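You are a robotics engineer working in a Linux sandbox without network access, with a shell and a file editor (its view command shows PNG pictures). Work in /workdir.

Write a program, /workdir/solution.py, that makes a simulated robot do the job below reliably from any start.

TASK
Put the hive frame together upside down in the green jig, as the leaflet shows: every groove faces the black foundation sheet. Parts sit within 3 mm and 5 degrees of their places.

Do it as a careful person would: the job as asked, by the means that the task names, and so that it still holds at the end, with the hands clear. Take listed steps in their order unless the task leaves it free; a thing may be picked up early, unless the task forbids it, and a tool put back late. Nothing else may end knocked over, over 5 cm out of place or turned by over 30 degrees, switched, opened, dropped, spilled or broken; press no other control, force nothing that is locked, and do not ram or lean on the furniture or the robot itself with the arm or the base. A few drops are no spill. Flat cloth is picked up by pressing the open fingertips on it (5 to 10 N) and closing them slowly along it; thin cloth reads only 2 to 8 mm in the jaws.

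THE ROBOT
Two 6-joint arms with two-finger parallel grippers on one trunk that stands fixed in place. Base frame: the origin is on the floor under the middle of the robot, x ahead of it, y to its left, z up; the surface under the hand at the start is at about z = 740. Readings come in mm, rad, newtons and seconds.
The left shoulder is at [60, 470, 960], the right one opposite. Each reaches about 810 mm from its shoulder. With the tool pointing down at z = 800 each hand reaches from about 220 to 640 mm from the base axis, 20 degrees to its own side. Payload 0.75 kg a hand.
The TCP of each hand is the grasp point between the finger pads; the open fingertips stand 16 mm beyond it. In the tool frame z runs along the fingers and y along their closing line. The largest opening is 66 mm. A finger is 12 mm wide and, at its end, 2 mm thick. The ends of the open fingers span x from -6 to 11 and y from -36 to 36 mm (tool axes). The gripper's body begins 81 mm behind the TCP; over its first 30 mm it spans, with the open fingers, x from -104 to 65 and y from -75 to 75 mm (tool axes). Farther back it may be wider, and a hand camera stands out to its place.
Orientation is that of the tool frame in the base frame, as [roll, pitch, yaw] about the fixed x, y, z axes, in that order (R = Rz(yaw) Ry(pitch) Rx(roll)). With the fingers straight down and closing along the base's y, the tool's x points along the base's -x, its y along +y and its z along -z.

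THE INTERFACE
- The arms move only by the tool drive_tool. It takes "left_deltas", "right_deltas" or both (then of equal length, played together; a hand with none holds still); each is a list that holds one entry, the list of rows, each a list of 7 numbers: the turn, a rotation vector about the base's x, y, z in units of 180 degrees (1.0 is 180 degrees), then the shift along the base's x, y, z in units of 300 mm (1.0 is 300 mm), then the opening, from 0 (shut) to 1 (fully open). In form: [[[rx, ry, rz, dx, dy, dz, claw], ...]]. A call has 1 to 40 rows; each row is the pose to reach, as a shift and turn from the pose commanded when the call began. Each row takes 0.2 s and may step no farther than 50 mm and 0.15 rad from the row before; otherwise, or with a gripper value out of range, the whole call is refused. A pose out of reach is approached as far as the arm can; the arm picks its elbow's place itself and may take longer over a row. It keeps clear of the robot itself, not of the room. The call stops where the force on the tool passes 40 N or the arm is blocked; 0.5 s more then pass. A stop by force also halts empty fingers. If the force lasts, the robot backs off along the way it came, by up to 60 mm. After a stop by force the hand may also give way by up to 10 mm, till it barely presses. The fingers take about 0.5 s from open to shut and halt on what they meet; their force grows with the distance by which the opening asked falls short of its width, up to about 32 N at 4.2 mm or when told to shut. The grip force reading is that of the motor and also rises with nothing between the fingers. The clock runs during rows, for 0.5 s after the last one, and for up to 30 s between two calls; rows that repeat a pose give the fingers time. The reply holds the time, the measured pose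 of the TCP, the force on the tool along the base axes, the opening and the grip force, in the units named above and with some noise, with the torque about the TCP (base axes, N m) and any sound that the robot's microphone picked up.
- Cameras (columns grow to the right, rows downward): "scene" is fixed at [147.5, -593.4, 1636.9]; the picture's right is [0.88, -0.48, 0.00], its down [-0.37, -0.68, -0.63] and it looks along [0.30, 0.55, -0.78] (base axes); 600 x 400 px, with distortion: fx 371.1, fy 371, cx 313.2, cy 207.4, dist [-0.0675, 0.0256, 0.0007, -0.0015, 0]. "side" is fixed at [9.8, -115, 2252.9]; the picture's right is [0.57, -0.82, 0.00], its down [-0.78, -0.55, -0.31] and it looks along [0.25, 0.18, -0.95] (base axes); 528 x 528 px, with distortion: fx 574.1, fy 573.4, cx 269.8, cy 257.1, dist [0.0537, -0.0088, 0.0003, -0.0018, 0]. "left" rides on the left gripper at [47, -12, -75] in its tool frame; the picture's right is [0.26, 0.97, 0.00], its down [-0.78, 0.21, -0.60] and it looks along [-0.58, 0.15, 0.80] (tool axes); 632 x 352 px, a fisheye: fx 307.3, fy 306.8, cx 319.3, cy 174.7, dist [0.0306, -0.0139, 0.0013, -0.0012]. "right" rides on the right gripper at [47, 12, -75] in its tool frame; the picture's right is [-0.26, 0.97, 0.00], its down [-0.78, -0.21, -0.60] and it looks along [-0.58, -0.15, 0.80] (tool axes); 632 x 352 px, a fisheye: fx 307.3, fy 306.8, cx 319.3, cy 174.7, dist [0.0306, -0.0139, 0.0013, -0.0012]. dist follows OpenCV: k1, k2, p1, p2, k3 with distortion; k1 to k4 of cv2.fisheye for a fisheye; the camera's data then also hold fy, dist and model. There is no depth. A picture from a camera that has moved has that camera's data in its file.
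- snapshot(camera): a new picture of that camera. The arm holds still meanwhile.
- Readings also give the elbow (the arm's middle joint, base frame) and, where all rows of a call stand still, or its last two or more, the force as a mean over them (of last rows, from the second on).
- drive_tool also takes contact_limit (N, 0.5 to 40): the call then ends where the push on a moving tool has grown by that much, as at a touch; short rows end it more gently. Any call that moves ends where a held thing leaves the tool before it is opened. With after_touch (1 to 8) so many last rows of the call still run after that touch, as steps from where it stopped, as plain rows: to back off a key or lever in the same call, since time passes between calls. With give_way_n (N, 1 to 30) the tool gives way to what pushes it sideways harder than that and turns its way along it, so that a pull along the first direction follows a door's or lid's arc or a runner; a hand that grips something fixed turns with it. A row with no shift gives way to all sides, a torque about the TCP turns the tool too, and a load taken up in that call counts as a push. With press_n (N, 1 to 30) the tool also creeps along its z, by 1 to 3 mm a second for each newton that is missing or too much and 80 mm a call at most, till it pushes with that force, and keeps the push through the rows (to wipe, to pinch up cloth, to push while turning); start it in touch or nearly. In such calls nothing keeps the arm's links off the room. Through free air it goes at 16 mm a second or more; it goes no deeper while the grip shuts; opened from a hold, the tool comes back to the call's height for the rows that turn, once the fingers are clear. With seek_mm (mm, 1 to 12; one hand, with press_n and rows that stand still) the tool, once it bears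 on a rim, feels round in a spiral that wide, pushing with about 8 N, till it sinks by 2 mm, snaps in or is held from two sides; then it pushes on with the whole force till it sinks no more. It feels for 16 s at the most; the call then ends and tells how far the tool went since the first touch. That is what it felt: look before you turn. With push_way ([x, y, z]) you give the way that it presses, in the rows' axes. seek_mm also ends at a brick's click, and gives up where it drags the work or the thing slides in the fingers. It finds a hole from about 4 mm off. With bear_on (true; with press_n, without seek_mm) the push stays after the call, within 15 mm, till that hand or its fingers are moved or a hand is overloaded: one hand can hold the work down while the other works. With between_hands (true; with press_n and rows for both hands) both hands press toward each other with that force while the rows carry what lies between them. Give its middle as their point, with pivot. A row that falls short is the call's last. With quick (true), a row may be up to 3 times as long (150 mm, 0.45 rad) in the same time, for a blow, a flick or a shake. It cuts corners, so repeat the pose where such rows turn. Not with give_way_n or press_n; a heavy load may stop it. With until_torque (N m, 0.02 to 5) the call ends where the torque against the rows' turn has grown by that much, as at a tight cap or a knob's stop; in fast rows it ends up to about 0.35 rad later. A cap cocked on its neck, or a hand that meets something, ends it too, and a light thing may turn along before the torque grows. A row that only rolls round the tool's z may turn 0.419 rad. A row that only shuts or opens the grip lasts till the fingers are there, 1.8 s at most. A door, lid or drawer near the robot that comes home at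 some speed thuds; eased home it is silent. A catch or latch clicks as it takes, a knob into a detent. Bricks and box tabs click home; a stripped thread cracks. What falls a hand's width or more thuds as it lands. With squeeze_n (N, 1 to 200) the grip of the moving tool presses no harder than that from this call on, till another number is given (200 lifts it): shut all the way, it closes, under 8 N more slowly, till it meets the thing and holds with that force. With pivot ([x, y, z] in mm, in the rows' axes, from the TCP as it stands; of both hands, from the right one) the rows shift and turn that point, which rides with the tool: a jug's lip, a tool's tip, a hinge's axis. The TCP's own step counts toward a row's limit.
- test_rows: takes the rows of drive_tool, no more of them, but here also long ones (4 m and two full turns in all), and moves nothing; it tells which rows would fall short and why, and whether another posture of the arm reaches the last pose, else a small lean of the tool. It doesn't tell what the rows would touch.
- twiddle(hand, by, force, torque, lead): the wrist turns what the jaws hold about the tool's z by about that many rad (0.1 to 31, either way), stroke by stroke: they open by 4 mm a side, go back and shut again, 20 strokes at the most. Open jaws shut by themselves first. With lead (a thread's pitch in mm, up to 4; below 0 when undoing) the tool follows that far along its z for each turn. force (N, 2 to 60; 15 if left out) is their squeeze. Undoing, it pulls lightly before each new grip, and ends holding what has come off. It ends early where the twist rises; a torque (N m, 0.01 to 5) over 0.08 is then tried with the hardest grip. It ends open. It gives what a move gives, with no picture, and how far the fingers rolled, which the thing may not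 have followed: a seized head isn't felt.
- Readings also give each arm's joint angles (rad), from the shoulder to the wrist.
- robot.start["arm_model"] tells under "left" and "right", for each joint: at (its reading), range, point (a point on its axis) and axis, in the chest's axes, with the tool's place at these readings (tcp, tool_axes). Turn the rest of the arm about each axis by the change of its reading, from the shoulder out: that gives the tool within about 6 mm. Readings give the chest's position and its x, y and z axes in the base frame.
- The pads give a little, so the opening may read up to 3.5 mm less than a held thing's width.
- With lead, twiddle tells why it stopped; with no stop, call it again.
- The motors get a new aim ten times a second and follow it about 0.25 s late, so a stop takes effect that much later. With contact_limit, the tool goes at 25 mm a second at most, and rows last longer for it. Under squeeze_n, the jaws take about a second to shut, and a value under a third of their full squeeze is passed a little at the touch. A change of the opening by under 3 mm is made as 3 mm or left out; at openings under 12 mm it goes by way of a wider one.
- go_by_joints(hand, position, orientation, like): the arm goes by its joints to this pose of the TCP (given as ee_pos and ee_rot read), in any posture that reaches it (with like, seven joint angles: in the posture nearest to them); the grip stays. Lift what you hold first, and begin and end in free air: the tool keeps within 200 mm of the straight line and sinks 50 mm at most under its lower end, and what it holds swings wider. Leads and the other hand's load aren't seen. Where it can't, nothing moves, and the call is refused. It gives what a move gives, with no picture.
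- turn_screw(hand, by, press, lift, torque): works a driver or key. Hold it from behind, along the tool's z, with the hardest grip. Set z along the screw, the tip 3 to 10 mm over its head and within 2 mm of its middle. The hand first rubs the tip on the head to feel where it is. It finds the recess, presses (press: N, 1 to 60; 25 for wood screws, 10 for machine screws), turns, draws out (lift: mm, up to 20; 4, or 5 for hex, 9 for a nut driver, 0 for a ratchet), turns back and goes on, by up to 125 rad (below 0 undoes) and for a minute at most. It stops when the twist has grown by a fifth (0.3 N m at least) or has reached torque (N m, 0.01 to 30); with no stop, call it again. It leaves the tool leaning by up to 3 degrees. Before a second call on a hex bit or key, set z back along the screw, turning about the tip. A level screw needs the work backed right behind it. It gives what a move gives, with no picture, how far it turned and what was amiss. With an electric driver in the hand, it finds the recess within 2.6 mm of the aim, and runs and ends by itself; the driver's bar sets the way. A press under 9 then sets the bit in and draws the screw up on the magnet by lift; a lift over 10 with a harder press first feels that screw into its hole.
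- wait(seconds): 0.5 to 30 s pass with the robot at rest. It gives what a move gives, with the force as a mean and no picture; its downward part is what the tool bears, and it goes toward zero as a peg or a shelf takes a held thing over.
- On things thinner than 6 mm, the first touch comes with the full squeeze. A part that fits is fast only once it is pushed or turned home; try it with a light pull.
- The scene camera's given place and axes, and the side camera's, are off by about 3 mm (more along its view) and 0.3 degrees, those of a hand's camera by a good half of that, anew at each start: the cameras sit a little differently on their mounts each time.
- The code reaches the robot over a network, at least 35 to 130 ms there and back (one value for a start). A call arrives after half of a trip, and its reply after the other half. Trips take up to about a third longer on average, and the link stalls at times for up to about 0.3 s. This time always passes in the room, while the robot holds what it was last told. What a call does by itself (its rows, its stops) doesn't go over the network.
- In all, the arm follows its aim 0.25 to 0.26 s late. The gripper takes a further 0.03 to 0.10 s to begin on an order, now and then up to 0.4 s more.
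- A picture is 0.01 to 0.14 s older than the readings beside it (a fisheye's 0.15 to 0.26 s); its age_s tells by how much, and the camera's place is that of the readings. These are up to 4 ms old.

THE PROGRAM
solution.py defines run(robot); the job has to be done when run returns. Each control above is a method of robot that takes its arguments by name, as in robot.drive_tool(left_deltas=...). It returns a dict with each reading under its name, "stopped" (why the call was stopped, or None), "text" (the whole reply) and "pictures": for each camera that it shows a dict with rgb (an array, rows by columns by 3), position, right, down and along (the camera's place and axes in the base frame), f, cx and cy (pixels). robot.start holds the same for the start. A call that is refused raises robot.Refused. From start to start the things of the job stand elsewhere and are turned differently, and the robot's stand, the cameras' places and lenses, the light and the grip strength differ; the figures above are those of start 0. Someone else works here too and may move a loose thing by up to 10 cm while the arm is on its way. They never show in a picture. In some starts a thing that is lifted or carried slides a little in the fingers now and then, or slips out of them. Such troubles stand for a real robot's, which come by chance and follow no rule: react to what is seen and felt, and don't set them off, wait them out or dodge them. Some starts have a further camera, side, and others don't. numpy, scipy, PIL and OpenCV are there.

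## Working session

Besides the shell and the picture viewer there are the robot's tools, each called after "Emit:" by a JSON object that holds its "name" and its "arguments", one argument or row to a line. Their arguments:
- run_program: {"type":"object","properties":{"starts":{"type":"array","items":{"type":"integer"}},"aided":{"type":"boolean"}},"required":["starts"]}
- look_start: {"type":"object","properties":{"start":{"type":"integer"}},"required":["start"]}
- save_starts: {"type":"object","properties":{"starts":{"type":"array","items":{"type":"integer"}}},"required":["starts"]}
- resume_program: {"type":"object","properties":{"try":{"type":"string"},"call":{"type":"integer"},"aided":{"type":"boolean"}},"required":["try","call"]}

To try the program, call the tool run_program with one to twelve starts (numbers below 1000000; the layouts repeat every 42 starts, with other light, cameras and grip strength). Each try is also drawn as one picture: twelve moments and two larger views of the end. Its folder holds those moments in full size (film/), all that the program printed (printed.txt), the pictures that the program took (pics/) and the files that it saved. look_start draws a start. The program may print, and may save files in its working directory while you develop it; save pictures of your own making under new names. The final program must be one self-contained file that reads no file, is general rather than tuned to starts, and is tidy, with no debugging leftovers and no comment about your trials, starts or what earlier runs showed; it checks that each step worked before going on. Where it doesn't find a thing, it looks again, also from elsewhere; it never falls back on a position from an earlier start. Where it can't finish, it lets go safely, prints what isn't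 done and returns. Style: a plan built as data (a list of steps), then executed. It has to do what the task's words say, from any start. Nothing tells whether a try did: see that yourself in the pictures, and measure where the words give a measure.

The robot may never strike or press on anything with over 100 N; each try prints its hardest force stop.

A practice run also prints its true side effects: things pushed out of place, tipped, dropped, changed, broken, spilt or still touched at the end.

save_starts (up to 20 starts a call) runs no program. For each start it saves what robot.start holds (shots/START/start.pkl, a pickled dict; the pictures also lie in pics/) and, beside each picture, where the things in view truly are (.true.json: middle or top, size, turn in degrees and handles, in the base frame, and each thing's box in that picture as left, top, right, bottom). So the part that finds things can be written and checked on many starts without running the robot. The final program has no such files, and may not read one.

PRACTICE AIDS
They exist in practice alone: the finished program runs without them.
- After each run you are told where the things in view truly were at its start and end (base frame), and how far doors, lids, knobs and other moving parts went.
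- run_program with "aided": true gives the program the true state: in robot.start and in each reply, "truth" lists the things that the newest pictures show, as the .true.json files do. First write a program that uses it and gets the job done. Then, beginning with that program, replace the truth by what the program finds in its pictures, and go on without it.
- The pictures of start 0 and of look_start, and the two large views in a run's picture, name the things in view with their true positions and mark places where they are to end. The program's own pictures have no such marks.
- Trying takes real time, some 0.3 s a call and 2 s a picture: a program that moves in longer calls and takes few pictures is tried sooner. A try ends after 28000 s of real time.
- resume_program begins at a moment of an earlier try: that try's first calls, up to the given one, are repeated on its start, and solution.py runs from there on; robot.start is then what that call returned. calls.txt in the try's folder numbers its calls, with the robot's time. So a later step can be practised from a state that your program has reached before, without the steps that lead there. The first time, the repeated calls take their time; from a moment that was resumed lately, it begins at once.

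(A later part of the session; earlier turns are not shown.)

```bash
cd /workdir; cat src/a_geometry.py src/b_shapes.py
```

```text
"""Put a hive frame together upside down in its jig.

Models of the jig and the parts are fitted to the edges in the hand cameras' pictures. One Kalman filter keeps the
places of all things together with the errors of both arms. Grasps, hand-overs, views and paths are searched for
in that model, and the free hand watches each part go in. Lengths are in mm, angles in rad.
"""
import copy
import itertools
from collections import namedtuple

import cv2
import numpy as np
from scipy.sparse.csgraph import dijkstra
from scipy.spatial import ConvexHull
from scipy.spatial.transform import Rotation

TABLE_Z = 740.0
UP = np.array([0.0, 0.0, 1.0])
X, Y, Z = range(3)


class Setback(Exception):
    """A move did not work out; the step starts afresh from what the cameras show."""


# ---------------------------------------------------------------------------------------------------------------------
# Poses: 4 x 4 matrices, singly or in stacks. A twist is a rotation vector followed by a shift.

def norm(v):
    return np.linalg.norm(v, axis=-1)


def unit(v):
    return v / (norm(v)[..., None] + 1e-12)


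def shrunk(v, by):
    return unit(v) * max(norm(v) - by, 0)


def about(axis, angle):
    i, j = (axis + 1) % 3, (axis + 2) % 3
    R = np.zeros(np.shape(angle) + (3, 3))
    R[..., axis, axis] = 1
    R[..., i, i] = R[..., j, j] = np.cos(angle)
    R[..., j, i] = np.sin(angle)
    R[..., i, j] = -np.sin(angle)
    return R


def pose(p=(0, 0, 0), R=np.eye(3)):
    T = np.zeros(np.broadcast_shapes(np.shape(p)[:-1], np.shape(R)[:-2]) + (4, 4))
    T[..., :3, :3], T[..., :3, 3], T[..., 3, 3] = R, p, 1
    return T


def lift(height):
    return pose(np.multiply.outer(height, UP))


def inv(T):
    R = np.swapaxes(T[..., :3, :3], -1, -2)
    return pose(-(R @ T[..., :3, 3:])[..., 0], R)


def apply(T, points):
    return np.asarray(points, float) @ np.swapaxes(T[..., :3, :3], -1, -2) + T[..., None, :3, 3]


def twist(x):
    return pose(x[..., 3:], Rotation.from_rotvec(np.array(x[..., :3])).as_matrix())


def untwist(T):
    return np.concatenate([Rotation.from_matrix(T[..., :3, :3]).as_rotvec(), T[..., :3, 3]], -1)


def adjoint(T):
    R = T[:3, :3]
    return np.block([[R, np.zeros((3, 3))], [np.cross(T[:3, 3], R.T).T, R]])


def frame_along(z, x):
    """Axes whose z runs along the given z and whose x leans toward the given x."""
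    z = unit(np.asarray(z, float))
    y = unit(np.cross(z, x))
    return np.stack([np.cross(y, z), y, np.broadcast_to(z, y.shape)], -1)


def spread(turn, shift, at=np.eye(4)):
    """Covariance of a body's twist, from deviations along the axes of a frame given in the body."""
    A = adjoint(at)
    return A @ np.diag(np.r_[np.ones(3) * turn, np.ones(3) * shift] ** 2) @ A.T


def point_jacobian(points):
    """How points of a body move with its twist."""
    turn = np.cross(np.eye(3), points[:, None]).transpose(0, 2, 1)
    return np.concatenate([turn, np.broadcast_to(np.eye(3), turn.shape)], -1)


# ---------------------------------------------------------------------------------------------------------------------
# The arms

HANDS = ("left", "right")
OTHER = {"left": "right", "right": "left"}
SIGN = {"left": -1, "right": 1}
UPPER_ARM, FOREARM, HAND_LENGTH, FULL_OPENING = np.array([59.5, 0, 300]), 300.0, 199.7, 66.0
STRAIGHT_ELBOW = np.arctan2(UPPER_ARM[X], UPPER_ARM[Z])
JOINT_LOW = np.array([-1.0, -1.2, STRAIGHT_ELBOW + 0.24, -2.9, 0.2, -2.9])
JOINT_HIGH = np.array([2.2, 1.17, 2.7, 2.9, 1.95, 2.9])


def shoulder(hand):
    return np.array([60.0, -470.0 * SIGN[hand], 960.0])


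def forward(hand, q):
    """The tool's pose at the joint angles q."""
    s = SIGN[hand]
    upper = about(Z, s * q[..., 0]) @ about(Y, q[..., 1])
    fore = upper @ about(Y, q[..., 2])
    R = fore @ about(Z, s * q[..., 3]) @ about(Y, q[..., 4]) @ about(Z, s * q[..., 5])
    return pose(shoulder(hand) + upper @ UPPER_ARM + fore[..., Z] * FOREARM + R[..., Z] * HAND_LENGTH, R)


def inverse(hand, T):
    """The joint angles, elbow up and wrist bent forward, that come nearest to the tool pose T."""
    s, upper = SIGN[hand], norm(UPPER_ARM)
    wrist = T[..., :3, 3] - HAND_LENGTH * T[..., :3, Z] - shoulder(hand)
    bend = np.arccos(np.clip((norm(wrist) ** 2 - upper ** 2 - FOREARM ** 2) / (2 * upper * FOREARM), -1, 1))
    swing = np.arctan2(wrist[..., Y], wrist[..., X])
    lean = (np.arctan2(norm(wrist[..., :2]), wrist[..., Z]) - STRAIGHT_ELBOW
            - np.arctan2(FOREARM * np.sin(bend), upper + FOREARM * np.cos(bend)))
    M = about(Y, -(lean + bend + STRAIGHT_ELBOW)) @ about(Z, -swing) @ T[..., :3, :3]
    return np.stack([s * swing, lean, bend + STRAIGHT_ELBOW, s * np.arctan2(M[..., 1, 2], M[..., 0, 2]),
                     np.arccos(np.clip(M[..., 2, 2], -1, 1)), s * np.arctan2(M[..., 2, 1], -M[..., 2, 0])], -1)


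def strain(q):
    """A cost for postures near the joints' limits, infinite beyond them."""
    room = np.minimum(q - JOINT_LOW, JOINT_HIGH - q)
    cost = (np.clip(1 - room / [0.3, 0.15, 0.55, 0.3, 0.35, 0.3], 0, 1) ** 2 * [1, 1, 1.5, 1, 1, 1]).sum(-1)
    return np.where(room.min(-1) > 0, cost, np.inf)


def jacobian(hand, q):
    return untwist(inv(forward(hand, q)) @ forward(hand, q + 1e-5 * np.eye(6))).T * 1e5


def gravity_lever(hand, q):
    """The lever of the hand's weight on each joint, in forearm lengths."""
    heights = (forward(hand, q[..., None, :] + 1e-4 * np.eye(7, 6)) @ [0, 0, -100, 1])[..., Z]
    return (heights[..., 6:] - heights[..., :6]) * 1e4 / FOREARM


# ---------------------------------------------------------------------------------------------------------------------
# Balls (x, y, z, radius) stand in for the arms when clearances and lines of sight are worked out.

BODY_BALLS = np.array(
    [(0, y, -89, 19) for y in (-60, -40, 40, 60)] + [(x, y, -90, 20) for x in (-21, 21) for y in (-25, 0, 25)]
    + [(50, y, -82, 18) for y in (-12, 12)] + [(-50, 0, -110, 18), (0, 0, -125, 36), (0, 0, -160, 44)]
    + [(x, y, z, 22) for x, z in ((-92, -106), (-98, -122), (-78, -120)) for y in (-6, 6)], float)


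def finger_balls(opening):
    balls = []
    for z in (15, 10, 4, -3, -11, -20, -30, -41, -52, -64):
        taper = min(1.0, (17 - z) / 60)
        r = 1.5 + 10 * taper
        across = np.linspace(-3 - 21 * taper + r, 9 + 19 * taper - r, 3)
        balls += [(x, side * (opening / 2 + r), z, r) for x in across for side in (1, -1)]
    return np.array(balls)


def gripper_balls(opening):
    return np.vstack([finger_balls(opening), BODY_BALLS])


def moved(T, balls):
    centres = apply(T, balls[:, :3])
    return np.concatenate([centres, np.broadcast_to(balls[:, 3:], centres.shape[:-1] + (1,))], -1)


def arm_balls(hand, q, on_tool):
    """The given balls on the tool, and those of the arm's links, at the joint angles q."""
    T = forward(hand, q)
    wrist = T[..., :3, 3] - HAND_LENGTH * T[..., :3, Z]
    elbow = shoulder(hand) + about(Z, SIGN[hand] * q[..., 0]) @ about(Y, q[..., 1]) @ UPPER_ARM
    centres = np.stack([wrist + (elbow - wrist) * t for t in np.linspace(0, 1, 6)]
                       + [elbow + (shoulder(hand) - elbow) * t for t in (0.2, 0.4)], -2)
    links = np.concatenate([centres, np.full(centres.shape[:-1] + (1,), 52.0)], -1)
    return np.concatenate([moved(T, on_tool), links], -2)


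def box_distance(points, boxes):
    beyond = np.maximum(boxes[..., 0, :] - points, points - boxes[..., 1, :])
    return norm(np.maximum(beyond, 0)) + np.minimum(beyond.max(-1), 0)


def gaps(balls, solids):
    """Each ball's distance from a list of (pose, boxes), up to 40 mm."""
    gap = np.full(balls.shape[:-1], 40.0)
    for T, boxes in solids:
        local, r = (balls[..., :3] - T[:3, 3]) @ T[:3, :3], balls[..., 3]
        near = box_distance(local, np.array([boxes[:, 0].min(0), boxes[:, 1].max(0)])) - r < gap
        gap[near] = np.minimum(gap[near], box_distance(local[near][:, None], boxes).min(1) - r[near])
    return gap


def ball_gaps(balls, others):
    """Each ball's distance from the nearest of the others."""
    a, b = balls[..., :3], np.swapaxes(others[..., :3], -1, -2)
    square = (a * a).sum(-1)[..., None] + (b * b).sum(-2)[..., None, :] - 2 * a @ b
    return (np.sqrt(np.maximum(square, 0)) - others[..., None, :, 3]).min(-1) - balls[..., 3]


def behind_balls(points, balls, margin=2.5):
    """Which points are hidden by the balls from an eye at the origin."""
    centres = balls[..., :3]
    along = unit(points) @ np.swapaxes(centres, -1, -2)
    inside = ((balls[..., 3] + margin) ** 2 - (centres * centres).sum(-1))[..., None, :] + along ** 2
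    return ((inside > 0) & (along > 0) & (along - np.sqrt(np.maximum(inside, 0)) < norm(points)[..., None])).any(-1)


def behind_boxes(eyes, points, solids, spare=22.0):
    """Which points are hidden from which eyes by boxes that lie farther than `spare` in front of the point."""
    hidden = np.zeros((len(eyes), len(points)), bool)
    for T, boxes in solids:
        origin = apply(inv(T), eyes)[:, None]
        way = apply(inv(T), points) - origin + 1e-9
        for low, high in boxes:
            a, b = (low - origin) / way, (high - origin) / way
            enter, leave = np.minimum(a, b).max(-1), np.maximum(a, b).min(-1)
            hidden |= (enter < leave) & (leave > 0) & (enter < 1 - spare / norm(way))
    return hidden


# ---------------------------------------------------------------------------------------------------------------------
# The things, each a union of convex pieces

GREEN, BROWN, PALE, DARK, WHITE = range(5)


class Shape:
    """A solid with points along its edges, for fitting to pictures, and boxes, for clearances."""

    def __init__(self, pieces, one_box=False, spacing=2.5):
        self.colours = np.array([colour for colour, _ in pieces])
        boxes = np.array([[corners.min(0), corners.max(0)] for _, corners in pieces])
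        self.low, self.high = boxes[:, 0].min(0), boxes[:, 1].max(0)
        self.middle = (self.low + self.high) / 2
        self.boxes = np.array([[self.low, self.high]]) if one_box else boxes
        faces, points, tangents = [], [], []
        for _, corners in pieces:
            planes = ConvexHull(corners).equations
            planes = planes[np.unique(np.round(planes, 4) + 0.0, axis=0, return_index=True)[1]]
            faces.append(planes)
            on = np.abs(corners @ planes[:, :3].T + planes[:, 3]) < 1e-4
            for i, j in itertools.combinations(range(len(corners)), 2):
                if (on[i] & on[j]).sum() >= 2:
                    edge = corners[j] - corners[i]
                    count = max(1, round(norm(edge) / spacing))
                    points += [corners[i] + edge * (k + 0.5) / count for k in range(count)]
                    tangents += [unit(edge)] * count
        most = max(map(len, faces))
        self.planes = np.array([np.vstack([planes] + [planes[:1]] * (most - len(planes))) for planes in faces])
        self.points, self.tangents = self._true_edges(np.array(points), np.array(tangents))

    def _true_edges(self, points, tangents):
        """Leave out the seams where pieces meet in a flat face or inside the solid."""
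        angles = (np.arange(36) + 0.37) * np.pi / 18
        circle = 0.12 * np.stack([np.cos(angles), np.sin(angles)])
        ring = points[:, None] + (frame_along(tangents, [0.31, 0.57, 0.76])[..., :2] @ circle).transpose(0, 2, 1)
        filled = np.zeros(ring.shape[:2], bool)
        for planes in self.planes:
            filled |= (ring @ planes[:, :3].T + planes[:, 3]).max(-1) < 0
        keep = np.flatnonzero((filled.sum(1) < 36) & (np.abs(filled.sum(1) - 18) > 1))
        keep = keep[np.sort(np.unique(np.round(points[keep] * 2) + 0.0, axis=0, return_index=True)[1])]
        return points[keep], tangents[keep]

    def cast(self, origins, rays):
        """The distance along each ray to the solid, and the colour and normal of the face that it meets."""
        depth, colour, normal = np.full(len(rays), np.inf), np.full(len(rays), -1), np.zeros((len(rays), 3))
        origins, rays = np.broadcast_to(origins, rays.shape), rays + 1e-9
        a, b = (self.low - origins) / rays, (self.high - origins) / rays
        near = np.flatnonzero(np.maximum(a, b).min(1) > np.maximum(np.minimum(a, b).max(1), 0))
        planes, shape = self.planes.reshape(-1, 4), (len(near),) + self.planes.shape[:2]
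        slope = (rays[near] @ planes[:, :3].T).reshape(shape)
        cross = -(origins[near] @ planes[:, :3].T + planes[:, 3]).reshape(shape) / slope
        entries = np.where(slope < 0, cross, -np.inf)
        enter = entries.max(2)
        enter[(enter > np.where(slope < 0, np.inf, cross).min(2)) | (enter < 0)] = np.inf
        row, piece = np.arange(len(near)), enter.argmin(1)
        depth[near], colour[near] = enter[row, piece], self.colours[piece]
        normal[near] = self.planes[piece, entries[row, piece].argmax(1), :3]
        return depth, colour, normal

    def is_edge_on(self, T):
        """Whether little of the solid faces an eye in whose frame it has the pose T."""
        areas = 1 / (self.high - self.low)
        return np.abs(unit(inv(T)[:3, 3] - self.middle)) @ areas < 0.22 * areas.max()

    def grid(self, spacing):
        axes = [np.linspace(a, b, int(np.ceil((b - a) / spacing)) + 1) for a, b in zip(self.low, self.high)]
        return np.array(list(itertools.product(*axes)))


def cast(scene, rays, origins=np.zeros((1, 3))):
    """The first of a list of (shape, pose) that each ray meets: distance, colour, normal and its index."""
    depth, normal = np.full(len(rays), np.inf), np.zeros((len(rays), 3))
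    colour, index = np.full(len(rays), -1), np.full(len(rays), -1)
    for k, (shape, T) in enumerate(scene):
        d, c, n = shape.cast(apply(inv(T), origins), rays @ T[:3, :3])
        first = d < depth
        depth[first], colour[first], normal[first], index[first] = d[first], c[first], n[first] @ T[:3, :3].T, k
    return depth, colour, normal, index


def box(xs, ys, zs):
    return np.array(list(itertools.product(xs, ys, zs)), float)


def prism(xz, ys):
    return np.array([(x, y, z) for x, z in xz for y in ys], float)


def mirrored(corners, *axes):
    copies = [corners]
    for axis in axes:
        copies += [c * (1 - 2 * np.eye(3)[axis]) for c in copies]
    return copies


def painted(colour, pieces):
    return [(colour, corners) for corners in pieces]


PLATE_HEIGHT, POST_HEIGHT, SLOT_X = 14.0, 53.5, 97.8
LUG_HEIGHT, NOTCH_Z, END_HEIGHT, SHEET_Z = 9.5, 149.5, 159.0, 12.5


def jig_shape():
    """Origin in the middle of the plate's top, x along it."""
    pieces = [(GREEN, box((-150, 150), (-50, 50), (-PLATE_HEIGHT, 0)))]
    for back, front, tip in ((80.25, 92.25, 89.4), (115.3, 103.4, 106.2)):
        post = np.vstack([box((back, front), (14.6, 27.8), (0,)), box((back, tip), (16.1, 27.8), (POST_HEIGHT,)),
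                          [(front, 14.6, 47), (front, 27.8, 47), (back, 14.6, 47)]])
        pieces += painted(BROWN, mirrored(post, X, Y))
    stop = prism([(121.3, 0), (132.8, 0), (132.8, 13.7), (123.4, 13.7), (121.3, 8)], (-14.5, 14.5))
    return Shape(pieces + painted(BROWN, mirrored(stop, X)))


def top_bar_shape():
    """Lying as in the jig, the groove on top."""
    pieces = [box((-92.5, 92.5), (-13.5, 13.5), (0, SHEET_Z))]
    pieces += mirrored(box((-92.5, 92.5), (2.6, 13.5), (SHEET_Z, 18.7)), Y)
    pieces += mirrored(box((92.5, 103.4), (-10.6, 10.6), (0, LUG_HEIGHT)), X)
    pieces += mirrored(box((103.4, 120.65), (-13.5, 13.5), (0, LUG_HEIGHT)), X)
    return Shape(painted(PALE, pieces), one_box=True)


def bottom_bar_shape():
    """Lying as in the jig, the groove underneath."""
    pieces = [box((-92.2, 92.2), (-12.6, 12.6), (4.7, 9.5))] + mirrored(box((-92.2, 92.2), (2.8, 12.6), (0, 4.7)), Y)
    pieces += mirrored(box((92.2, 103.1), (-9.4, 9.4), (4.7, 9.5)), X)
    pieces += mirrored(box((92.2, 103.1), (2.8, 9.4), (0, 4.7)), X, Y)
    return Shape(painted(PALE, pieces), one_box=True)


def end_bar_shape():
    """Standing on its fork, x across its width, the groove on the -y face."""
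    faces = (-4.8, 4.8)
    outlines = [[(13.2, 0), (17.5, 0), (17.5, LUG_HEIGHT), (11.3, LUG_HEIGHT), (11.3, 3.5)],
                [(2.1, LUG_HEIGHT), (17.5, LUG_HEIGHT), (17.5, 58.3), (14.2, 66), (2.1, 66)],
                [(2.1, 66), (14.2, 66), (14.2, NOTCH_Z), (5.4, NOTCH_Z), (2.1, 143.3)],
                [(9.9, NOTCH_Z), (14.2, NOTCH_Z), (14.2, END_HEIGHT), (11.6, END_HEIGHT), (9.9, 155.5)]]
    pieces = [half for outline in outlines for half in mirrored(prism(outline, faces), X)]
    return Shape(painted(PALE, pieces + [box((-5.4, 5.4), (-1.7, 4.8), (LUG_HEIGHT, NOTCH_Z))]), one_box=True)


def sheet_shape():
    """Standing on a long edge, along x."""
    half = [(91.6, 0), (95.5, 3.9), (95.5, 137.1), (91.6, 141)]
    return Shape([(DARK, prism(half + [(-x, z) for x, z in half], (-1.5, 1.5)))])


def rest_shape():
    rails = mirrored(box((67.5, 76), (-48.6, 48.6), (8.7, 20)), X)
    return Shape(painted(BROWN, [box((-90, 90), (-55, 55), (0, 8.7))] + rails))


def rack_shape():
    pieces = [box((-100, 100), (-60, 60), (0, 10))]
    for side in (1, -1):
        pieces += mirrored(box((35, 65), (-30 + side * 5.2, -30 + side * 8.6), (10, 40)), X)
        pieces += mirrored(box((51.2, 62.2), (35 + side * 3, 35 + side * 9), (10, 41)), X)
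    return Shape(painted(BROWN, pieces))


def leaflet_shape():
    """The leaning panel, from its foot up along z."""
    shape = Shape([(WHITE, box((-210, 210), (0, 4), (0, 304)))], spacing=8)
    shape.boxes = shape.boxes + [(-10, -6, 0), (10, 100, 10)]
    return shape


SHAPES = {"jig": jig_shape(), "leaflet": leaflet_shape(), "rest": rest_shape(), "rack": rack_shape(),
          "top bar": top_bar_shape(), "bottom bar": bottom_bar_shape(), "sheet": sheet_shape()}
END_BARS = ("end bar A", "end bar B")
SHAPES.update(dict.fromkeys(END_BARS, end_bar_shape()))

# Things that are looked for together, each with its pose over the table in the group's frame.
GROUPS = {
    "jig": {"jig": lift(PLATE_HEIGHT)},
    "leaflet": {"leaflet": pose(R=about(X, -0.51))},
    "rest": {"rest": pose(), "top bar": pose((0, -30, 20)), "bottom bar": pose((0, 30, 20))},
    "rack": {"rack": pose(), "end bar A": pose((-50, -30, 10)), "end bar B": pose((50, -30, 10)),
             "sheet": pose((0, 35, 10))},
}

# The table, the robot's stand and the neighbouring work place; then the room that unseen things may take up.
FURNITURE = (np.eye(4), np.array([[(-2000, -2000, 0), (2000, 2000, TABLE_Z)], [(-900, -900, 0), (195, 900, 840)],
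                                  [(0, -2000, 0), (2000, -585, 860)], [(0, -2000, 0), (2000, -495, 765)]], float))
UNSEEN = (np.eye(4), np.array([[(290, -700, 0), (2000, 600, 915)], [(640, -700, 0), (2000, 600, 1010)]], float))


def half_turn(shape, axis):
    return pose(shape.middle) @ pose(R=about(axis, np.pi)) @ pose(-shape.middle)


def lying_poses(shape):
    """The ways in which a part may lie on the table, but for a half turn about its length."""
    length, width, thickness = np.argsort(shape.low - shape.high)
    size, axes = shape.high - shape.low, np.eye(3)
    return [lift(size[up] / 2) @ pose(R=frame_along(axes[up], axes[length]).T) @ pose(-shape.middle)
            for up in (thickness, width) if size[up] < 1.6 * size[thickness]]


FINGER_ROOM = 15.0
Grasps = namedtuple("Grasps", "tool width cost")
Kind = namedtuple("Kind", "grasps symmetries tips gate caught drops rolls groove")
Groove = namedtuple("Groove", "along facing half_length")


def pick_out(rows, which):
    return type(rows)(*(column[which] for column in rows))


def grasp_set(shape, pinches, weight):
    """Tool poses on a part from (closing axis, width, contact points). Shallow and lopsided grips cost more."""
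    sets = []
    for axis, width, contacts in pinches:
        sides = frame_along(np.eye(3)[axis], np.eye(3)[(axis + 1) % 3]) @ about(Z, np.arange(36) * np.pi / 18)
        turns = np.concatenate([sides @ about(X, np.pi / 2), sides @ about(X, -np.pi / 2)])
        opened = gripper_balls(width + FINGER_ROOM)
        for contact, (short, cost) in itertools.product(contacts, ((2, 0), (8, 0.15), (13, 0.8))):
            T = pose(contact, turns) @ lift(-short)
            gap = gaps(moved(T, opened), [(np.eye(4), shape.boxes)])
            T = T[(gap.min(1) > 2) & (gap[:, -len(BODY_BALLS):].min(1) > 10)]
            cost += weight * (norm(contact - shape.middle) / 60) ** 2
            sets.append((T, np.full(len(T), width), np.full(len(T), cost)))
    return Grasps(*map(np.concatenate, zip(*sets)))


def part_kind(name, pinches, weight, symmetry_axes, **rest):
    symmetries = [np.eye(4)] + [half_turn(SHAPES[name], axis) for axis in symmetry_axes]
    return Kind(grasp_set(SHAPES[name], pinches, weight), symmetries, **rest)


# tips: the points that go in first. gate: the height over the seat at which they enter. caught: the height from which
# the part slides home by itself. drops, rolls: how high and how aslant it may be let go where the hand can't do better.
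KINDS = {
    "top bar": part_kind(
        "top bar", [(Y, 27.0, [(x, 0, 12) for x in range(-75, 76, 15)]),
                    (Z, 18.7, [(x, 0, 9.4) for x in range(-60, 61, 30)])], 0.8, [Z],
        tips=np.array([(-105, 0, 0), (105, 0, 0.0)]), gate=POST_HEIGHT, caught=40,
        drops=(0, 6, 12, 18, 26, 34), rolls=(0, -0.09, 0.09), groove=Groove(X, UP, 80)),
    "bottom bar": part_kind(
        "bottom bar", [(Y, 25.2, [(x, 0, 5) for x in range(-75, 76, 15)]),
                       (Z, 9.5, [(x, 0, 4.8) for x in range(-60, 61, 30)])], 0.5, [Z],
        tips=np.array([(-98, 0, 0), (98, 0, 0.0)]), gate=END_HEIGHT - NOTCH_Z, caught=4.5,
        drops=(0,), rolls=(0, -0.09, 0.09), groove=Groove(X, -UP, 80)),
    "sheet": part_kind(
        "sheet", [(Y, 3.0, [(x, 0, z) for x in (-82, -66, -45, -22, 0, 22, 45, 66, 82) for z in (13, 128)]
                   + [(x, 0, z) for x in (-82, 82) for z in (30, 50, 70.5, 91, 111)])], 0.4, [X, Y, Z],
        tips=np.array([(-94, 0, 0), (94, 0, 0.0)]), gate=END_HEIGHT - SHEET_Z, caught=70,
        drops=(0, 12, 24, 36, 50), rolls=(0,), groove=None),
}
KINDS.update(dict.fromkeys(END_BARS, part_kind(
    END_BARS[0], [(Y, 9.6, [(0, 0, z) for z in range(26, 140, 16)]),
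                  (X, 28.4, [(0, 0, z) for z in range(80, 141, 20)])], 0.15, [],
    tips=np.array([(-12, 0, 0), (12, 0, 0.0)]), gate=POST_HEIGHT, caught=4.5,
    drops=(0,), rolls=(0,), groove=Groove(Z, np.array([0, -1.0, 0]), 55))))
```

```bash
cd /workdir; cat src/c_vision.py src/d_belief.py
```

```text
# ---------------------------------------------------------------------------------------------------------------------
# Pictures

def sigmoid(x):
    return 1 / (1 + np.exp(-np.clip(x, -30, 30)))


def sample(image, uv):
    """The image's values at the pixel positions uv."""
    flat = uv.reshape(len(uv), -1, 2).astype(np.float32)
    values = cv2.remap(image, flat[..., 0], flat[..., 1], cv2.INTER_LINEAR, borderMode=cv2.BORDER_REPLICATE)
    return values.reshape(uv.shape[:-1] + image.shape[2:])


class Lens:
    def __init__(self, data):
        self.size = np.array(data["rgb"].shape[1::-1])
        self.focal, self.centre = np.array([data["f"], data["fy"]]), np.array([data["cx"], data["cy"]])
        self.k, self.fisheye = np.array(data["dist"], float), data["model"] == "fisheye"

    def project(self, points):
        k = self.k
        if self.fisheye:
            r = norm(points[..., :2]) + 1e-9
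            angle = np.minimum(np.arctan2(r, points[..., Z]), 1.5)
            flat = points[..., :2] * (angle * np.polyval(np.r_[k[3::-1], 1], angle ** 2) / r)[..., None]
        else:
            x, y = (np.clip(points[..., i] / np.maximum(points[..., Z], 1e-3), -1.5, 1.5) for i in (X, Y))
            r2 = x * x + y * y
            gain = 1 + r2 * (k[0] + r2 * (k[1] + r2 * k[4]))
            flat = np.stack([x * gain + 2 * k[2] * x * y + k[3] * (r2 + 2 * x * x),
                             y * gain + k[2] * (r2 + 2 * y * y) + 2 * k[3] * x * y], -1)
        return flat * self.focal + self.centre

    def rays(self, uv):
        flat = (uv - self.centre) / self.focal
        if self.fisheye:
            angle = r = norm(flat) + 1e-9
            for _ in range(5):
                angle = r / np.polyval(np.r_[self.k[3::-1], 1], angle ** 2)
            return np.concatenate([flat * (np.sin(angle) / r)[..., None], np.cos(angle)[..., None]], -1)
        rays = np.concatenate([flat, np.ones(flat.shape[:-1] + (1,))], -1)
        for _ in range(8):
            rays[..., :2] += (uv - self.project(rays)) / self.focal
        return unit(rays)

    def shows(self, uv, border=4):
        return ((uv > border) & (uv < self.size - 1 - border)).all(-1)

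    def pixels(self, step):
        return np.stack(np.meshgrid(*(np.arange(step // 2, n, step) for n in self.size)), -1)


def camera_pose(data):
    U, _, V = np.linalg.svd(np.array([data["right"], data["down"], data["along"]]).T)
    return pose(data["position"], U @ V)


class View:
    """A lens and the balls, in the camera's frame, that stand in its way."""

    def __init__(self, lens, balls):
        self.lens, self.balls = lens, balls

    def sees(self, points, scene=()):
        """Which points, given in the camera's frame, are in plain view."""
        seen = self.lens.shows(self.lens.project(points)) & (points[:, Z] > 5)
        seen[seen] = ~behind_balls(points[seen], self.balls)
        seen[seen] = cast(scene, unit(points[seen]))[0] > norm(points[seen]) - 0.4
        return seen


class Picture(View):
    """An image with a map for each colour, judged against the grey of the table."""

    # In the shade, pale wood may look brown and brown wood dark; the dark sheet may shine brownish or plain grey.
    LOOKS_LIKE = np.float32([[1, 0, 0, 0, 0], [0, 1, 0.45, 0.25, 0], [0, 0, 1, 0, 0], [0, 0.3, 0, 1, 0], [0, 0, 0, 0, 1]])

    def __init__(self, data, camera, balls, grey=None):
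        super().__init__(Lens(data), balls)
        self.smooth = cv2.GaussianBlur(data["rgb"].astype(np.float32), (0, 0), 0.65)
        red, green, blue = np.moveaxis(np.log(self.smooth + 6), -1, 0)
        tones = np.stack([red - green, green - blue, green], -1)
        self.grey = self._table_grey(tones, camera, grey)
        redder, yellower, lighter = np.moveaxis(tones - self.grey, -1, 0)
        green = sigmoid((-redder - 0.17) / 0.04) * sigmoid((yellower - 0.1) / 0.05)
        brown = sigmoid((redder - 0.21) / 0.04) * sigmoid((yellower - 0.27) / 0.05) * sigmoid((lighter + 1.5) / 0.15)
        rest = (1 - green) * (1 - brown)
        pale = rest * np.maximum(sigmoid((yellower - 0.13) / 0.03) * sigmoid((lighter + 0.66) / 0.08),
                                 sigmoid((lighter - 0.42) / 0.05))
        dark = rest * sigmoid((-lighter - 0.62) / 0.1)
        white = rest * sigmoid((lighter - 0.3) / 0.06) * sigmoid((0.22 - yellower) / 0.04)
        self.colours = np.stack([green, brown, pale, dark, white], -1).astype(np.float32)
        self.maps = self.colours @ self.LOOKS_LIKE
        self.maps[..., DARK] += 0.32 * np.maximum(rest - pale - dark, 0)

    def _table_grey(self, tones, camera, before):
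        """The commonest dull tone among the pixels that look at the table."""
        uv = self.lens.pixels(5).reshape(-1, 2)
        rays = self.lens.rays(uv)
        down = rays @ camera[:3, :3].T
        depth = (TABLE_Z - camera[Z, 3]) / np.minimum(down[:, Z], -1e-3)
        x, y, _ = (camera[:3, 3] + down * depth[:, None]).T
        uv = uv[(x > 220) & (x < 700) & (np.abs(y) < 520) & ~behind_balls(rays * depth[:, None], self.balls, 6)]
        colours = self.smooth[uv[:, 1], uv[:, 0]]
        tones = tones[uv[:, 1], uv[:, 0]][(colours.min(1) > 45) & (colours.max(1) < 235)]
        grey = np.array([0.04, 0.04, 4.8]) if before is None else before
        for radius in (0.2, 0.15, 0.1, 0.08, 0.06) if before is None else (0.06, 0.05):
            like = (norm(tones[:, :2] - grey[:2]) < radius) & ((before is None) | (np.abs(tones[:, 2] - grey[2]) < 0.4))
            if like.sum() > 150:
                grey = np.median(tones[like], 0)
        return grey


# ---------------------------------------------------------------------------------------------------------------------
# Fitting a shape to a picture. Poses are those of the thing in the camera's frame.

Outline = namedtuple("Outline", "points outward colour crease narrow length")
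Fit = namedtuple("Fit", "pose information pull noise seen matched filled")
PALE_BLOOM = 0.3


def outline(view, shape, T, others):
    """The shape's edges in view, with their outward directions in the picture and what lies on their inner side."""
    lens, scene = view.lens, [(shape, T)] + others
    seen = view.sees(apply(T, shape.points), scene)
    points = shape.points[seen]
    uv = lens.project(apply(T, points))
    along = lens.project(apply(T, points + shape.tangents[seen])) - uv
    outward = unit(along)[:, ::-1] * [1, -1]
    (_, colour_a, normal_a, thing_a), (_, colour_b, normal_b, thing_b) = (
        cast(scene, lens.rays(uv + side * outward)) for side in (-0.9, 0.9))
    swapped = thing_a != 0
    outward[swapped] *= -1
    deeper = cast(scene[:1], lens.rays(uv - 3.2 * outward))[2]
    narrow = (deeper * np.where(swapped[:, None], normal_b, normal_a)).sum(1) < 0.9
    crease = colour_a == colour_b
    keep = ((thing_a == 0) | (thing_b == 0)) & (norm(along) > 0.15) & ~(crease & ((normal_a * normal_b).sum(1) > 0.9))
    columns = (points, outward, np.where(swapped, colour_b, colour_a), crease, narrow, np.minimum(norm(along), 1))
    return pick_out(Outline(*columns), keep)


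def too_few(edges):
    return edges.length[~edges.crease].sum() < 12


def edge_jacobian(lens, T, edges):
    """How far the edges move outward in the picture with the thing's twist."""
    seen = apply(T, edges.points)
    by_point = np.stack([lens.project(seen + 0.01 * axis) - lens.project(seen) for axis in T[:3, :3].T], -1) * 100
    return np.einsum("ni,nij->nj", edges.outward, by_point @ point_jacobian(edges.points))


def edge_profiles(picture, edges, T, reach):
    """Across each edge point: offsets, how much each looks like that edge, the slope, and whether its colour lies inside."""
    steps = np.arange(-reach - 3, reach + 3.01, 0.5)
    line = picture.lens.project(apply(T, edges.points))[:, None] + steps[:, None] * edges.outward[:, None]
    beside = edges.outward[:, None, ::-1] * [1, -1]
    strips = [sample(picture.smooth, line + k * beside) for k in (-1, 0, 1)]
    profile = sum(strips) / 3
    slope = np.pad(norm(profile[:, 2:] - profile[:, :-2]), ((0, 0), (1, 1)))
    own = sample(picture.maps, line)[np.arange(len(line)), :, edges.colour]
    inner, outer = (own[:, :-12] + own[:, 2:-10]) / 2, (own[:, 10:-2] + own[:, 12:]) / 2
    possible = np.minimum(inner / 0.4, 1)
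    likely = np.maximum(~edges.crease[:, None] * (inner - outer), 0.5 * possible)
    before, here, after = slope[:, 4:-8], slope[:, 6:-6], slope[:, 8:-4]
    peak = (here >= slope[:, 5:-7]) & (here > slope[:, 7:-5]) & (here > 4)
    parallel = here ** 2 / (here ** 2 + norm(strips[2] - strips[0])[:, 6:-6] ** 2 + 1e-6)
    offsets = steps[6:-6] + np.clip(0.5 * (before - after) / np.minimum(before - 2 * here + after, -1e-3), -0.5, 0.5)
    offsets -= PALE_BLOOM * (~edges.crease & (edges.colour == PALE))[:, None]
    return offsets, peak * likely * parallel * here / (here + 10), possible[:, 2 * reach]


def find_edges(picture, edges, T, reach):
    """For each edge point: the offset to the picture's edge, the trust in it, and whether its colour lies inside."""
    offsets, scores, inside = edge_profiles(picture, edges, T, reach)
    scores = scores * np.exp(-0.5 * (offsets / reach) ** 2)
    best = np.arange(len(scores)), scores.argmax(1)
    return offsets[best], np.where(scores[best] > 0.13, scores[best], 0), inside


def climb(score, mean, scatter, to_pixels, finest, rng):
    """The point, in standard deviations, that best weighs a score against its own size, by ever narrower sampling."""
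    for _ in range(7):
        width = np.sqrt(((to_pixels @ scatter) ** 2).sum(1).mean())
        if width < finest:
            break
        tries = mean + np.vstack([np.zeros(6), rng.normal(size=(500, 6)) @ scatter.T])
        best = tries[np.argsort((tries ** 2).sum(1) / 2 - score(tries, width))[:24]]
        mean = best[:8].mean(0)
        scatter = np.linalg.cholesky(1.3 * np.cov(best.T) + 0.04 * scatter @ scatter.T)
    return mean


def fit_by_colour(picture, edges, guess, root, rng):
    """Where the outline best has the thing's colour inside and not outside."""
    rim = pick_out(edges, rng.permutation(np.flatnonzero(~edges.crease))[:160])

    def score(tries, width):
        blur = float(np.clip(0.35 * width, 1, 8))
        maps = cv2.GaussianBlur(picture.maps, (0, 0), blur)
        uv = picture.lens.project(apply(guess @ twist(tries @ root.T), rim.points))
        contrast = sample(maps, uv - (1.5 + blur) * rim.outward) - sample(maps, uv + (1.5 + blur) * rim.outward)
        return 60 * (contrast[:, np.arange(len(rim.colour)), rim.colour] * picture.lens.shows(uv)).mean(1)

    return climb(score, np.zeros(6), 1.4 * np.eye(6), edge_jacobian(picture.lens, guess, rim) @ root, 2.0, rng)


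def fit_by_edges(picture, edges, guess, root, start, rng):
    """Where, within a few pixels of the start, most of the thing's edges lie on edges of the picture."""
    edges = pick_out(edges, rng.permutation(len(edges.points))[:320])
    T = guess @ twist(root @ start)
    offsets, scores, _ = edge_profiles(picture, edges, T, 8)
    scores *= (edges.length * np.where(edges.narrow & ~edges.crease, 0.5, 1))[:, None]
    to_pixels = edge_jacobian(picture.lens, T, edges) @ root
    shifts = np.arange(-10, 10.01, 0.5)

    def score(tries, width):
        table = (scores[..., None] * np.exp(-0.5 * ((offsets[..., None] - shifts) / max(0.6, 0.4 * width)) ** 2)).max(1)
        index = np.clip(np.round(2 * (tries - start) @ to_pixels.T + 20), 0, 40).astype(int)
        return 100 * table[np.arange(len(table)), index].sum(1) / edges.length.sum()

    scatter = np.linalg.inv(np.eye(6) / 1.5 ** 2 + to_pixels.T @ to_pixels / len(to_pixels) / 1.6 ** 2)
    return climb(score, start, np.linalg.cholesky(scatter), to_pixels, 0.45, rng)


def edge_information(lens, T, edges, weight, offset):
    """What offsets of the edges tell about the twist, given that the whole outline may look a bit wide or narrow."""
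    J = np.column_stack([edge_jacobian(lens, T, edges), ~edges.crease, offset])
    sums = J.T @ (J * (weight * edges.length * np.where(edges.narrow, 0.4, 1))[:, None])
    sums -= np.outer(sums[6], sums[6]) / (sums[6, 6] + 1 / 0.3 ** 2)
    return sums[:6, :6], sums[:6, 7]


def fit_noise(T, edges):
    """The part of a fit's error that more edge points don't average out."""
    centre = edges.points.mean(0)
    sight = centre - inv(T)[:3, 3]
    return spread(0.003, 0.1 + norm(sight) * np.array([0.0006, 0.0006, 0.004]),
                  pose(centre, frame_along(sight, [0.31, 0.57, 0.76])))


def fit_shape(picture, shape, guess, covariance, others, rng):
    """Fit the shape near the guessed pose. None if too little of it is in view."""
    covariance = covariance + spread(1e-4, 0.02)
    root, prior = np.linalg.cholesky(covariance), np.linalg.inv(covariance)
    edges = outline(picture, shape, guess, others)
    if too_few(edges):
        return None
    start = fit_by_colour(picture, edges, guess, root, rng)
    if start.any():
        edges = outline(picture, shape, guess @ twist(root @ start), others)
        if too_few(edges):
            return None
    T = guess @ twist(root @ fit_by_edges(picture, edges, guess, root, start, rng))
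    for reach in (3, 3, 2, 2, 2):
        offset, trust, inside = find_edges(picture, edges, T, reach)
        weight = trust / (1 + (4 * offset / reach) ** 2) ** 2 * (2 / reach) ** 2
        information, pull = edge_information(picture.lens, T, edges, weight, offset)
        step = np.linalg.solve(information + prior, pull - prior @ untwist(inv(guess) @ T))
        T, pull = T @ twist(step), pull - information @ step
    offset, trust, inside = find_edges(picture, edges, T, 3)
    matched = (trust > 0) & (offset < 1.2) & (offset > np.where(edges.narrow, -3.5, -1.2))
    rim = edges.length * ~edges.crease
    return Fit(T, information, pull, fit_noise(T, edges), rim.sum(), matched @ rim / rim.sum(), inside @ rim / rim.sum())


def surprise(fit, guess, covariance):
    """The squared distance, in standard deviations, between a fit and the guess."""
    H = fit.information
    pull = fit.pull - H @ untwist(inv(fit.pose) @ guess)
    return pull @ np.linalg.pinv(H + H @ (covariance + fit.noise) @ H, 1e-12, hermitian=True) @ pull


def groove_evidence(picture, shape, groove, T, others):
    """Above zero if the picture shows the groove on the face where the pose T has it, below if on the other."""
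    along = np.eye(3)[groove.along]
    across = np.cross(along, groove.facing)
    for side in (1, -1):
        face = side * groove.facing
        line = shape.middle + face * (shape.high - shape.middle + 0.1) + np.outer(
            np.linspace(-groove.half_length, groove.half_length, 30), along)
        line, normal, sideways = apply(T, line), T[:3, :3] @ face, T[:3, :3] @ across
        strips = line[:, None] + np.outer([-7, -1.5, 0, 1.5, 7], sideways)
        uv = picture.lens.project(strips)
        seen = picture.sees(strips.reshape(-1, 3), others).reshape(-1, 5).all(1)
        seen &= (unit(line) @ normal < -0.3) & (norm(uv[:, 0] - uv[:, 4]) > 10)
        if seen.sum() >= 6:
            light = np.log(sample(picture.smooth, uv[seen]).mean(-1) + 6)
            contrast = np.median(light[:, [0, 4]].min(1) - light[:, 1:4].min(1))
            return side * float(np.clip(contrast / 0.09 - 1, -1, 1))
    return 0.0


def colour_marks(members):
    """Sets of (points, colour, weight) where a group of (shape, pose) shows a colour or, weighted below zero, doesn't."""
    marks, flat = [], []
    for shape, T in members:
        grid, size = shape.grid(12) - shape.middle, shape.high - shape.low
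        if np.ptp(apply(T, grid)[:, Z]) < 100:
            flat.append((shape, T))
            continue
        rim = grid[(np.abs(grid) > size / 2 - 1)[:, size > 20].any(1)]
        marks += [(apply(T, rim * (1 + side * (size > 20) / size) + shape.middle), shape.colours[0], weight)
                  for side, weight in ((-20, 0.6), (28, -0.5))]
    if flat:
        corners = np.vstack([apply(T, shape.grid(1e3)) for shape, T in flat])
        low, high = corners.min(0) - 15, corners.max(0) + 15
        step = max(5.0, np.sqrt((high - low)[:2].prod() / 900))
        above = box(np.arange(low[X], high[X], step), np.arange(low[Y], high[Y], step), (500,))
        depth, colour, _, _ = cast(flat, np.tile(-UP, (len(above), 1)), above)
        level = min(20.0, corners[:, Z].max()) * 0.7
        for c in set(colour) - {-1}:
            marks += [(above[colour == c] - np.outer(depth[colour == c], UP), c, 1.0),
                      (above[colour != c] * [1, 1, 0] + level * UP, c, -1.0)]
    return marks


def search_table(views, members, known, yaws, count=1, cell=5.0):
    """The places on the table where a group of (shape, pose) best matches the colours in the (picture, camera) views.

    What the known things explain does not count. Gives (score up to 1, pose of the group) for the best places.
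    """
    marks = colour_marks(members)
    xs, ys = np.arange(200, 950, cell), np.arange(-640, 640, cell)
    layers, evidence = {}, []
    for picture, camera in views:
        uv = picture.lens.pixels(4)
        rays = picture.lens.rays(uv.reshape(-1, 2))
        free = ~behind_balls(rays * 2000, picture.balls)
        explained = cast([(shape, inv(camera) @ T) for shape, T in known], rays)[1]
        masks = np.column_stack([free] + [~np.isin(explained, (c, WHITE)) for c in range(5)]).reshape(*uv.shape[:2], 6)
        masks = cv2.resize(cv2.erode(masks.astype(np.float32), np.ones((2, 2))), tuple(picture.lens.size))
        evidence.append((picture.lens, inv(camera), masks[..., 0].copy(), picture.colours * masks[..., 1:]))

    def layer(z):
        if z not in layers:
            points, total, seen_by = box(xs, ys, (TABLE_Z + z,)), 0, 0.3
            for lens, to_camera, free, maps in evidence:
                local = apply(to_camera, points).reshape(len(xs), len(ys), 3)
                uv = lens.project(local)
                seen = (lens.shows(uv) * (local[..., Z] > 5) * sample(free, uv))[..., None]
                total, seen_by = total + seen * sample(maps, uv), seen_by + seen
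            layers[z] = (total / seen_by).astype(np.float32)
        return layers[z]

    size = int(max(norm(points[:, :2]).max() for points, _, _ in marks) / cell) + 2
    scores = np.zeros((len(yaws), len(xs), len(ys)), np.float32)
    for points, c, weight in marks:
        points = points[np.linspace(0, len(points) - 1, min(len(points), 110)).astype(int)]
        heights = np.where(points[:, Z] < 30, np.round(points[:, Z] / 10) * 10, np.round(points[:, Z] / 20) * 20)
        padded = {z: np.pad(layer(z)[..., c], size) * np.float32(weight / len(points)) for z in set(heights)}
        for score, yaw in zip(scores, yaws):
            for (i, j), z in zip(np.round((points @ about(Z, yaw).T)[:, :2] / cell).astype(int) + size, heights):
                score += padded[z][i:i + len(xs), j:j + len(ys)]
    found = []
    for _ in range(count):
        k, i, j = np.unravel_index(scores.argmax(), scores.shape)
        found.append((scores[k, i, j] / sum(max(weight, 0) for _, _, weight in marks),
                      pose((xs[i], ys[j], TABLE_Z), about(Z, yaws[k]))))
        scores[:, max(i - 8, 0):i + 9, max(j - 8, 0):j + 9] = -1
    return found


# ---------------------------------------------------------------------------------------------------------------------
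# What is known: a Kalman filter over the arms' errors, the cameras' mounts and the things' poses

class Belief:
    """Each frame hangs on a parent (or the room) by a fixed pose and an uncertain twist."""

    WOBBLE = spread(0.003, 0.5)

    def __init__(self, frames):
        names = [(hand, part) for hand in HANDS for part in ("offset", "sag")] + list(HANDS) + list(frames)
        self.slot = {name: slice(6 * k, 6 * k + 6) for k, name in enumerate(names)}
        self.x, self.P = np.zeros(6 * len(names)), np.zeros((6 * len(names),) * 2)
        self.anchor, self.joints = {}, {}
        for hand in HANDS:
            self.loosen((hand, "offset"), np.diag([0.025, 0.025, 0.03, 0.04, 0.04, 0.04]) ** 2)
            self.loosen((hand, "sag"), np.diag([0, 0.005, 0.008, 0.02, 0.02, 0]) ** 2)
            self.reset(hand, np.eye(4), self.WOBBLE)

    def reset(self, name, T, covariance, parent=None):
        slot = self.slot[name]
        self.anchor[name] = (parent, T)
        self.x[slot] = self.P[slot] = self.P[:, slot] = 0
        self.loosen(name, covariance)

    def loosen(self, name, covariance):
        self.P[self.slot[name], self.slot[name]] += covariance

    def set_joints(self, hand, q):
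        """Take new readings; the part of the arm's error that has no model is forgotten as the arm moves."""
        travel = norm(q - self.joints.get(hand, q))
        keep, slot = np.exp(-travel / 0.5), self.slot[hand]
        self.joints[hand] = q
        self.x[slot] *= keep
        self.P[slot] *= keep
        self.P[:, slot] *= keep
        self.loosen(hand, (1 - keep ** 2) * self.WOBBLE)

    def joint_error(self, hand, q):
        return self.x[self.slot[hand, "offset"]] + self.x[self.slot[hand, "sag"]] * gravity_lever(hand, q)

    def true_joints(self, hand):
        return self.joints[hand] + self.joint_error(hand, self.joints[hand])

    def joints_for(self, hand, T):
        """The true joint angles that put the tool at T."""
        return inverse(hand, T @ inv(twist(self.x[self.slot[hand]])))

    def frame(self, name):
        """A frame's pose, and how its twist depends on the state."""
        T, B = np.eye(4), np.zeros((6, len(self.x)))
        if name is None:
            return T, B
        parent, local = self.anchor[name]
        if name in HANDS:
            q = self.true_joints(name)
            T, J = forward(name, q), jacobian(name, q)
            B[:, self.slot[name, "offset"]], B[:, self.slot[name, "sag"]] = J, J * gravity_lever(name, q)
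        else:
            T, B = self.frame(parent)
        local = local @ twist(self.x[self.slot[name]])
        B = adjoint(inv(local)) @ B
        B[:, self.slot[name]] += np.eye(6)
        return T @ local, B

    def pose(self, name):
        return self.frame(name)[0]

    def _between(self, base, name):
        (base_pose, base_B), (T, B) = self.frame(base), self.frame(name)
        T = inv(base_pose) @ T
        return T, B - adjoint(inv(T)) @ base_B

    def relative(self, base, name):
        """The pose of one frame in another, and the covariance of its twist."""
        T, B = self._between(base, name)
        return T, B @ self.P @ B.T

    def doubt(self, base, name, points):
        """Covariances, along the room's axes, of where points of one frame lie relative to another."""
        J = self.pose(name)[:3, :3] @ point_jacobian(points)
        return J @ self.relative(base, name)[1] @ J.transpose(0, 2, 1)

    def hang(self, name, parent):
        """Let a frame ride on another parent from now on."""
        T, B = self._between(parent, name)
        change = np.eye(len(self.x))
        change[self.slot[name]] = B
        self.P = change @ self.P @ change.T
        self.anchor[name], self.x[self.slot[name]] = (parent, T), 0

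    def shift(self, name, change):
        """Move a frame by a known amount, given in its own axes."""
        parent, local = self.anchor[name]
        slot, A = self.slot[name], adjoint(inv(change))
        self.anchor[name] = (parent, local @ twist(self.x[slot]) @ change)
        self.x[slot] = 0
        self.P[slot] = A @ self.P[slot]
        self.P[:, slot] = self.P[:, slot] @ A.T

    def update(self, base, name, measured, information, pull=np.zeros(6), noise=np.zeros((6, 6))):
        """Take in a measurement of one frame's pose in another."""
        before = self.x.copy()
        for _ in range(3):
            T, B = self._between(base, name)
            miss = untwist(inv(measured) @ T) + B @ (before - self.x)
            gain = self.P @ B.T @ np.linalg.inv(np.eye(6) + information @ (B @ self.P @ B.T + noise))
            self.x = before + gain @ (pull - information @ miss)
        self.P -= gain @ information @ B @ self.P
        self.P = (self.P + self.P.T) / 2
```

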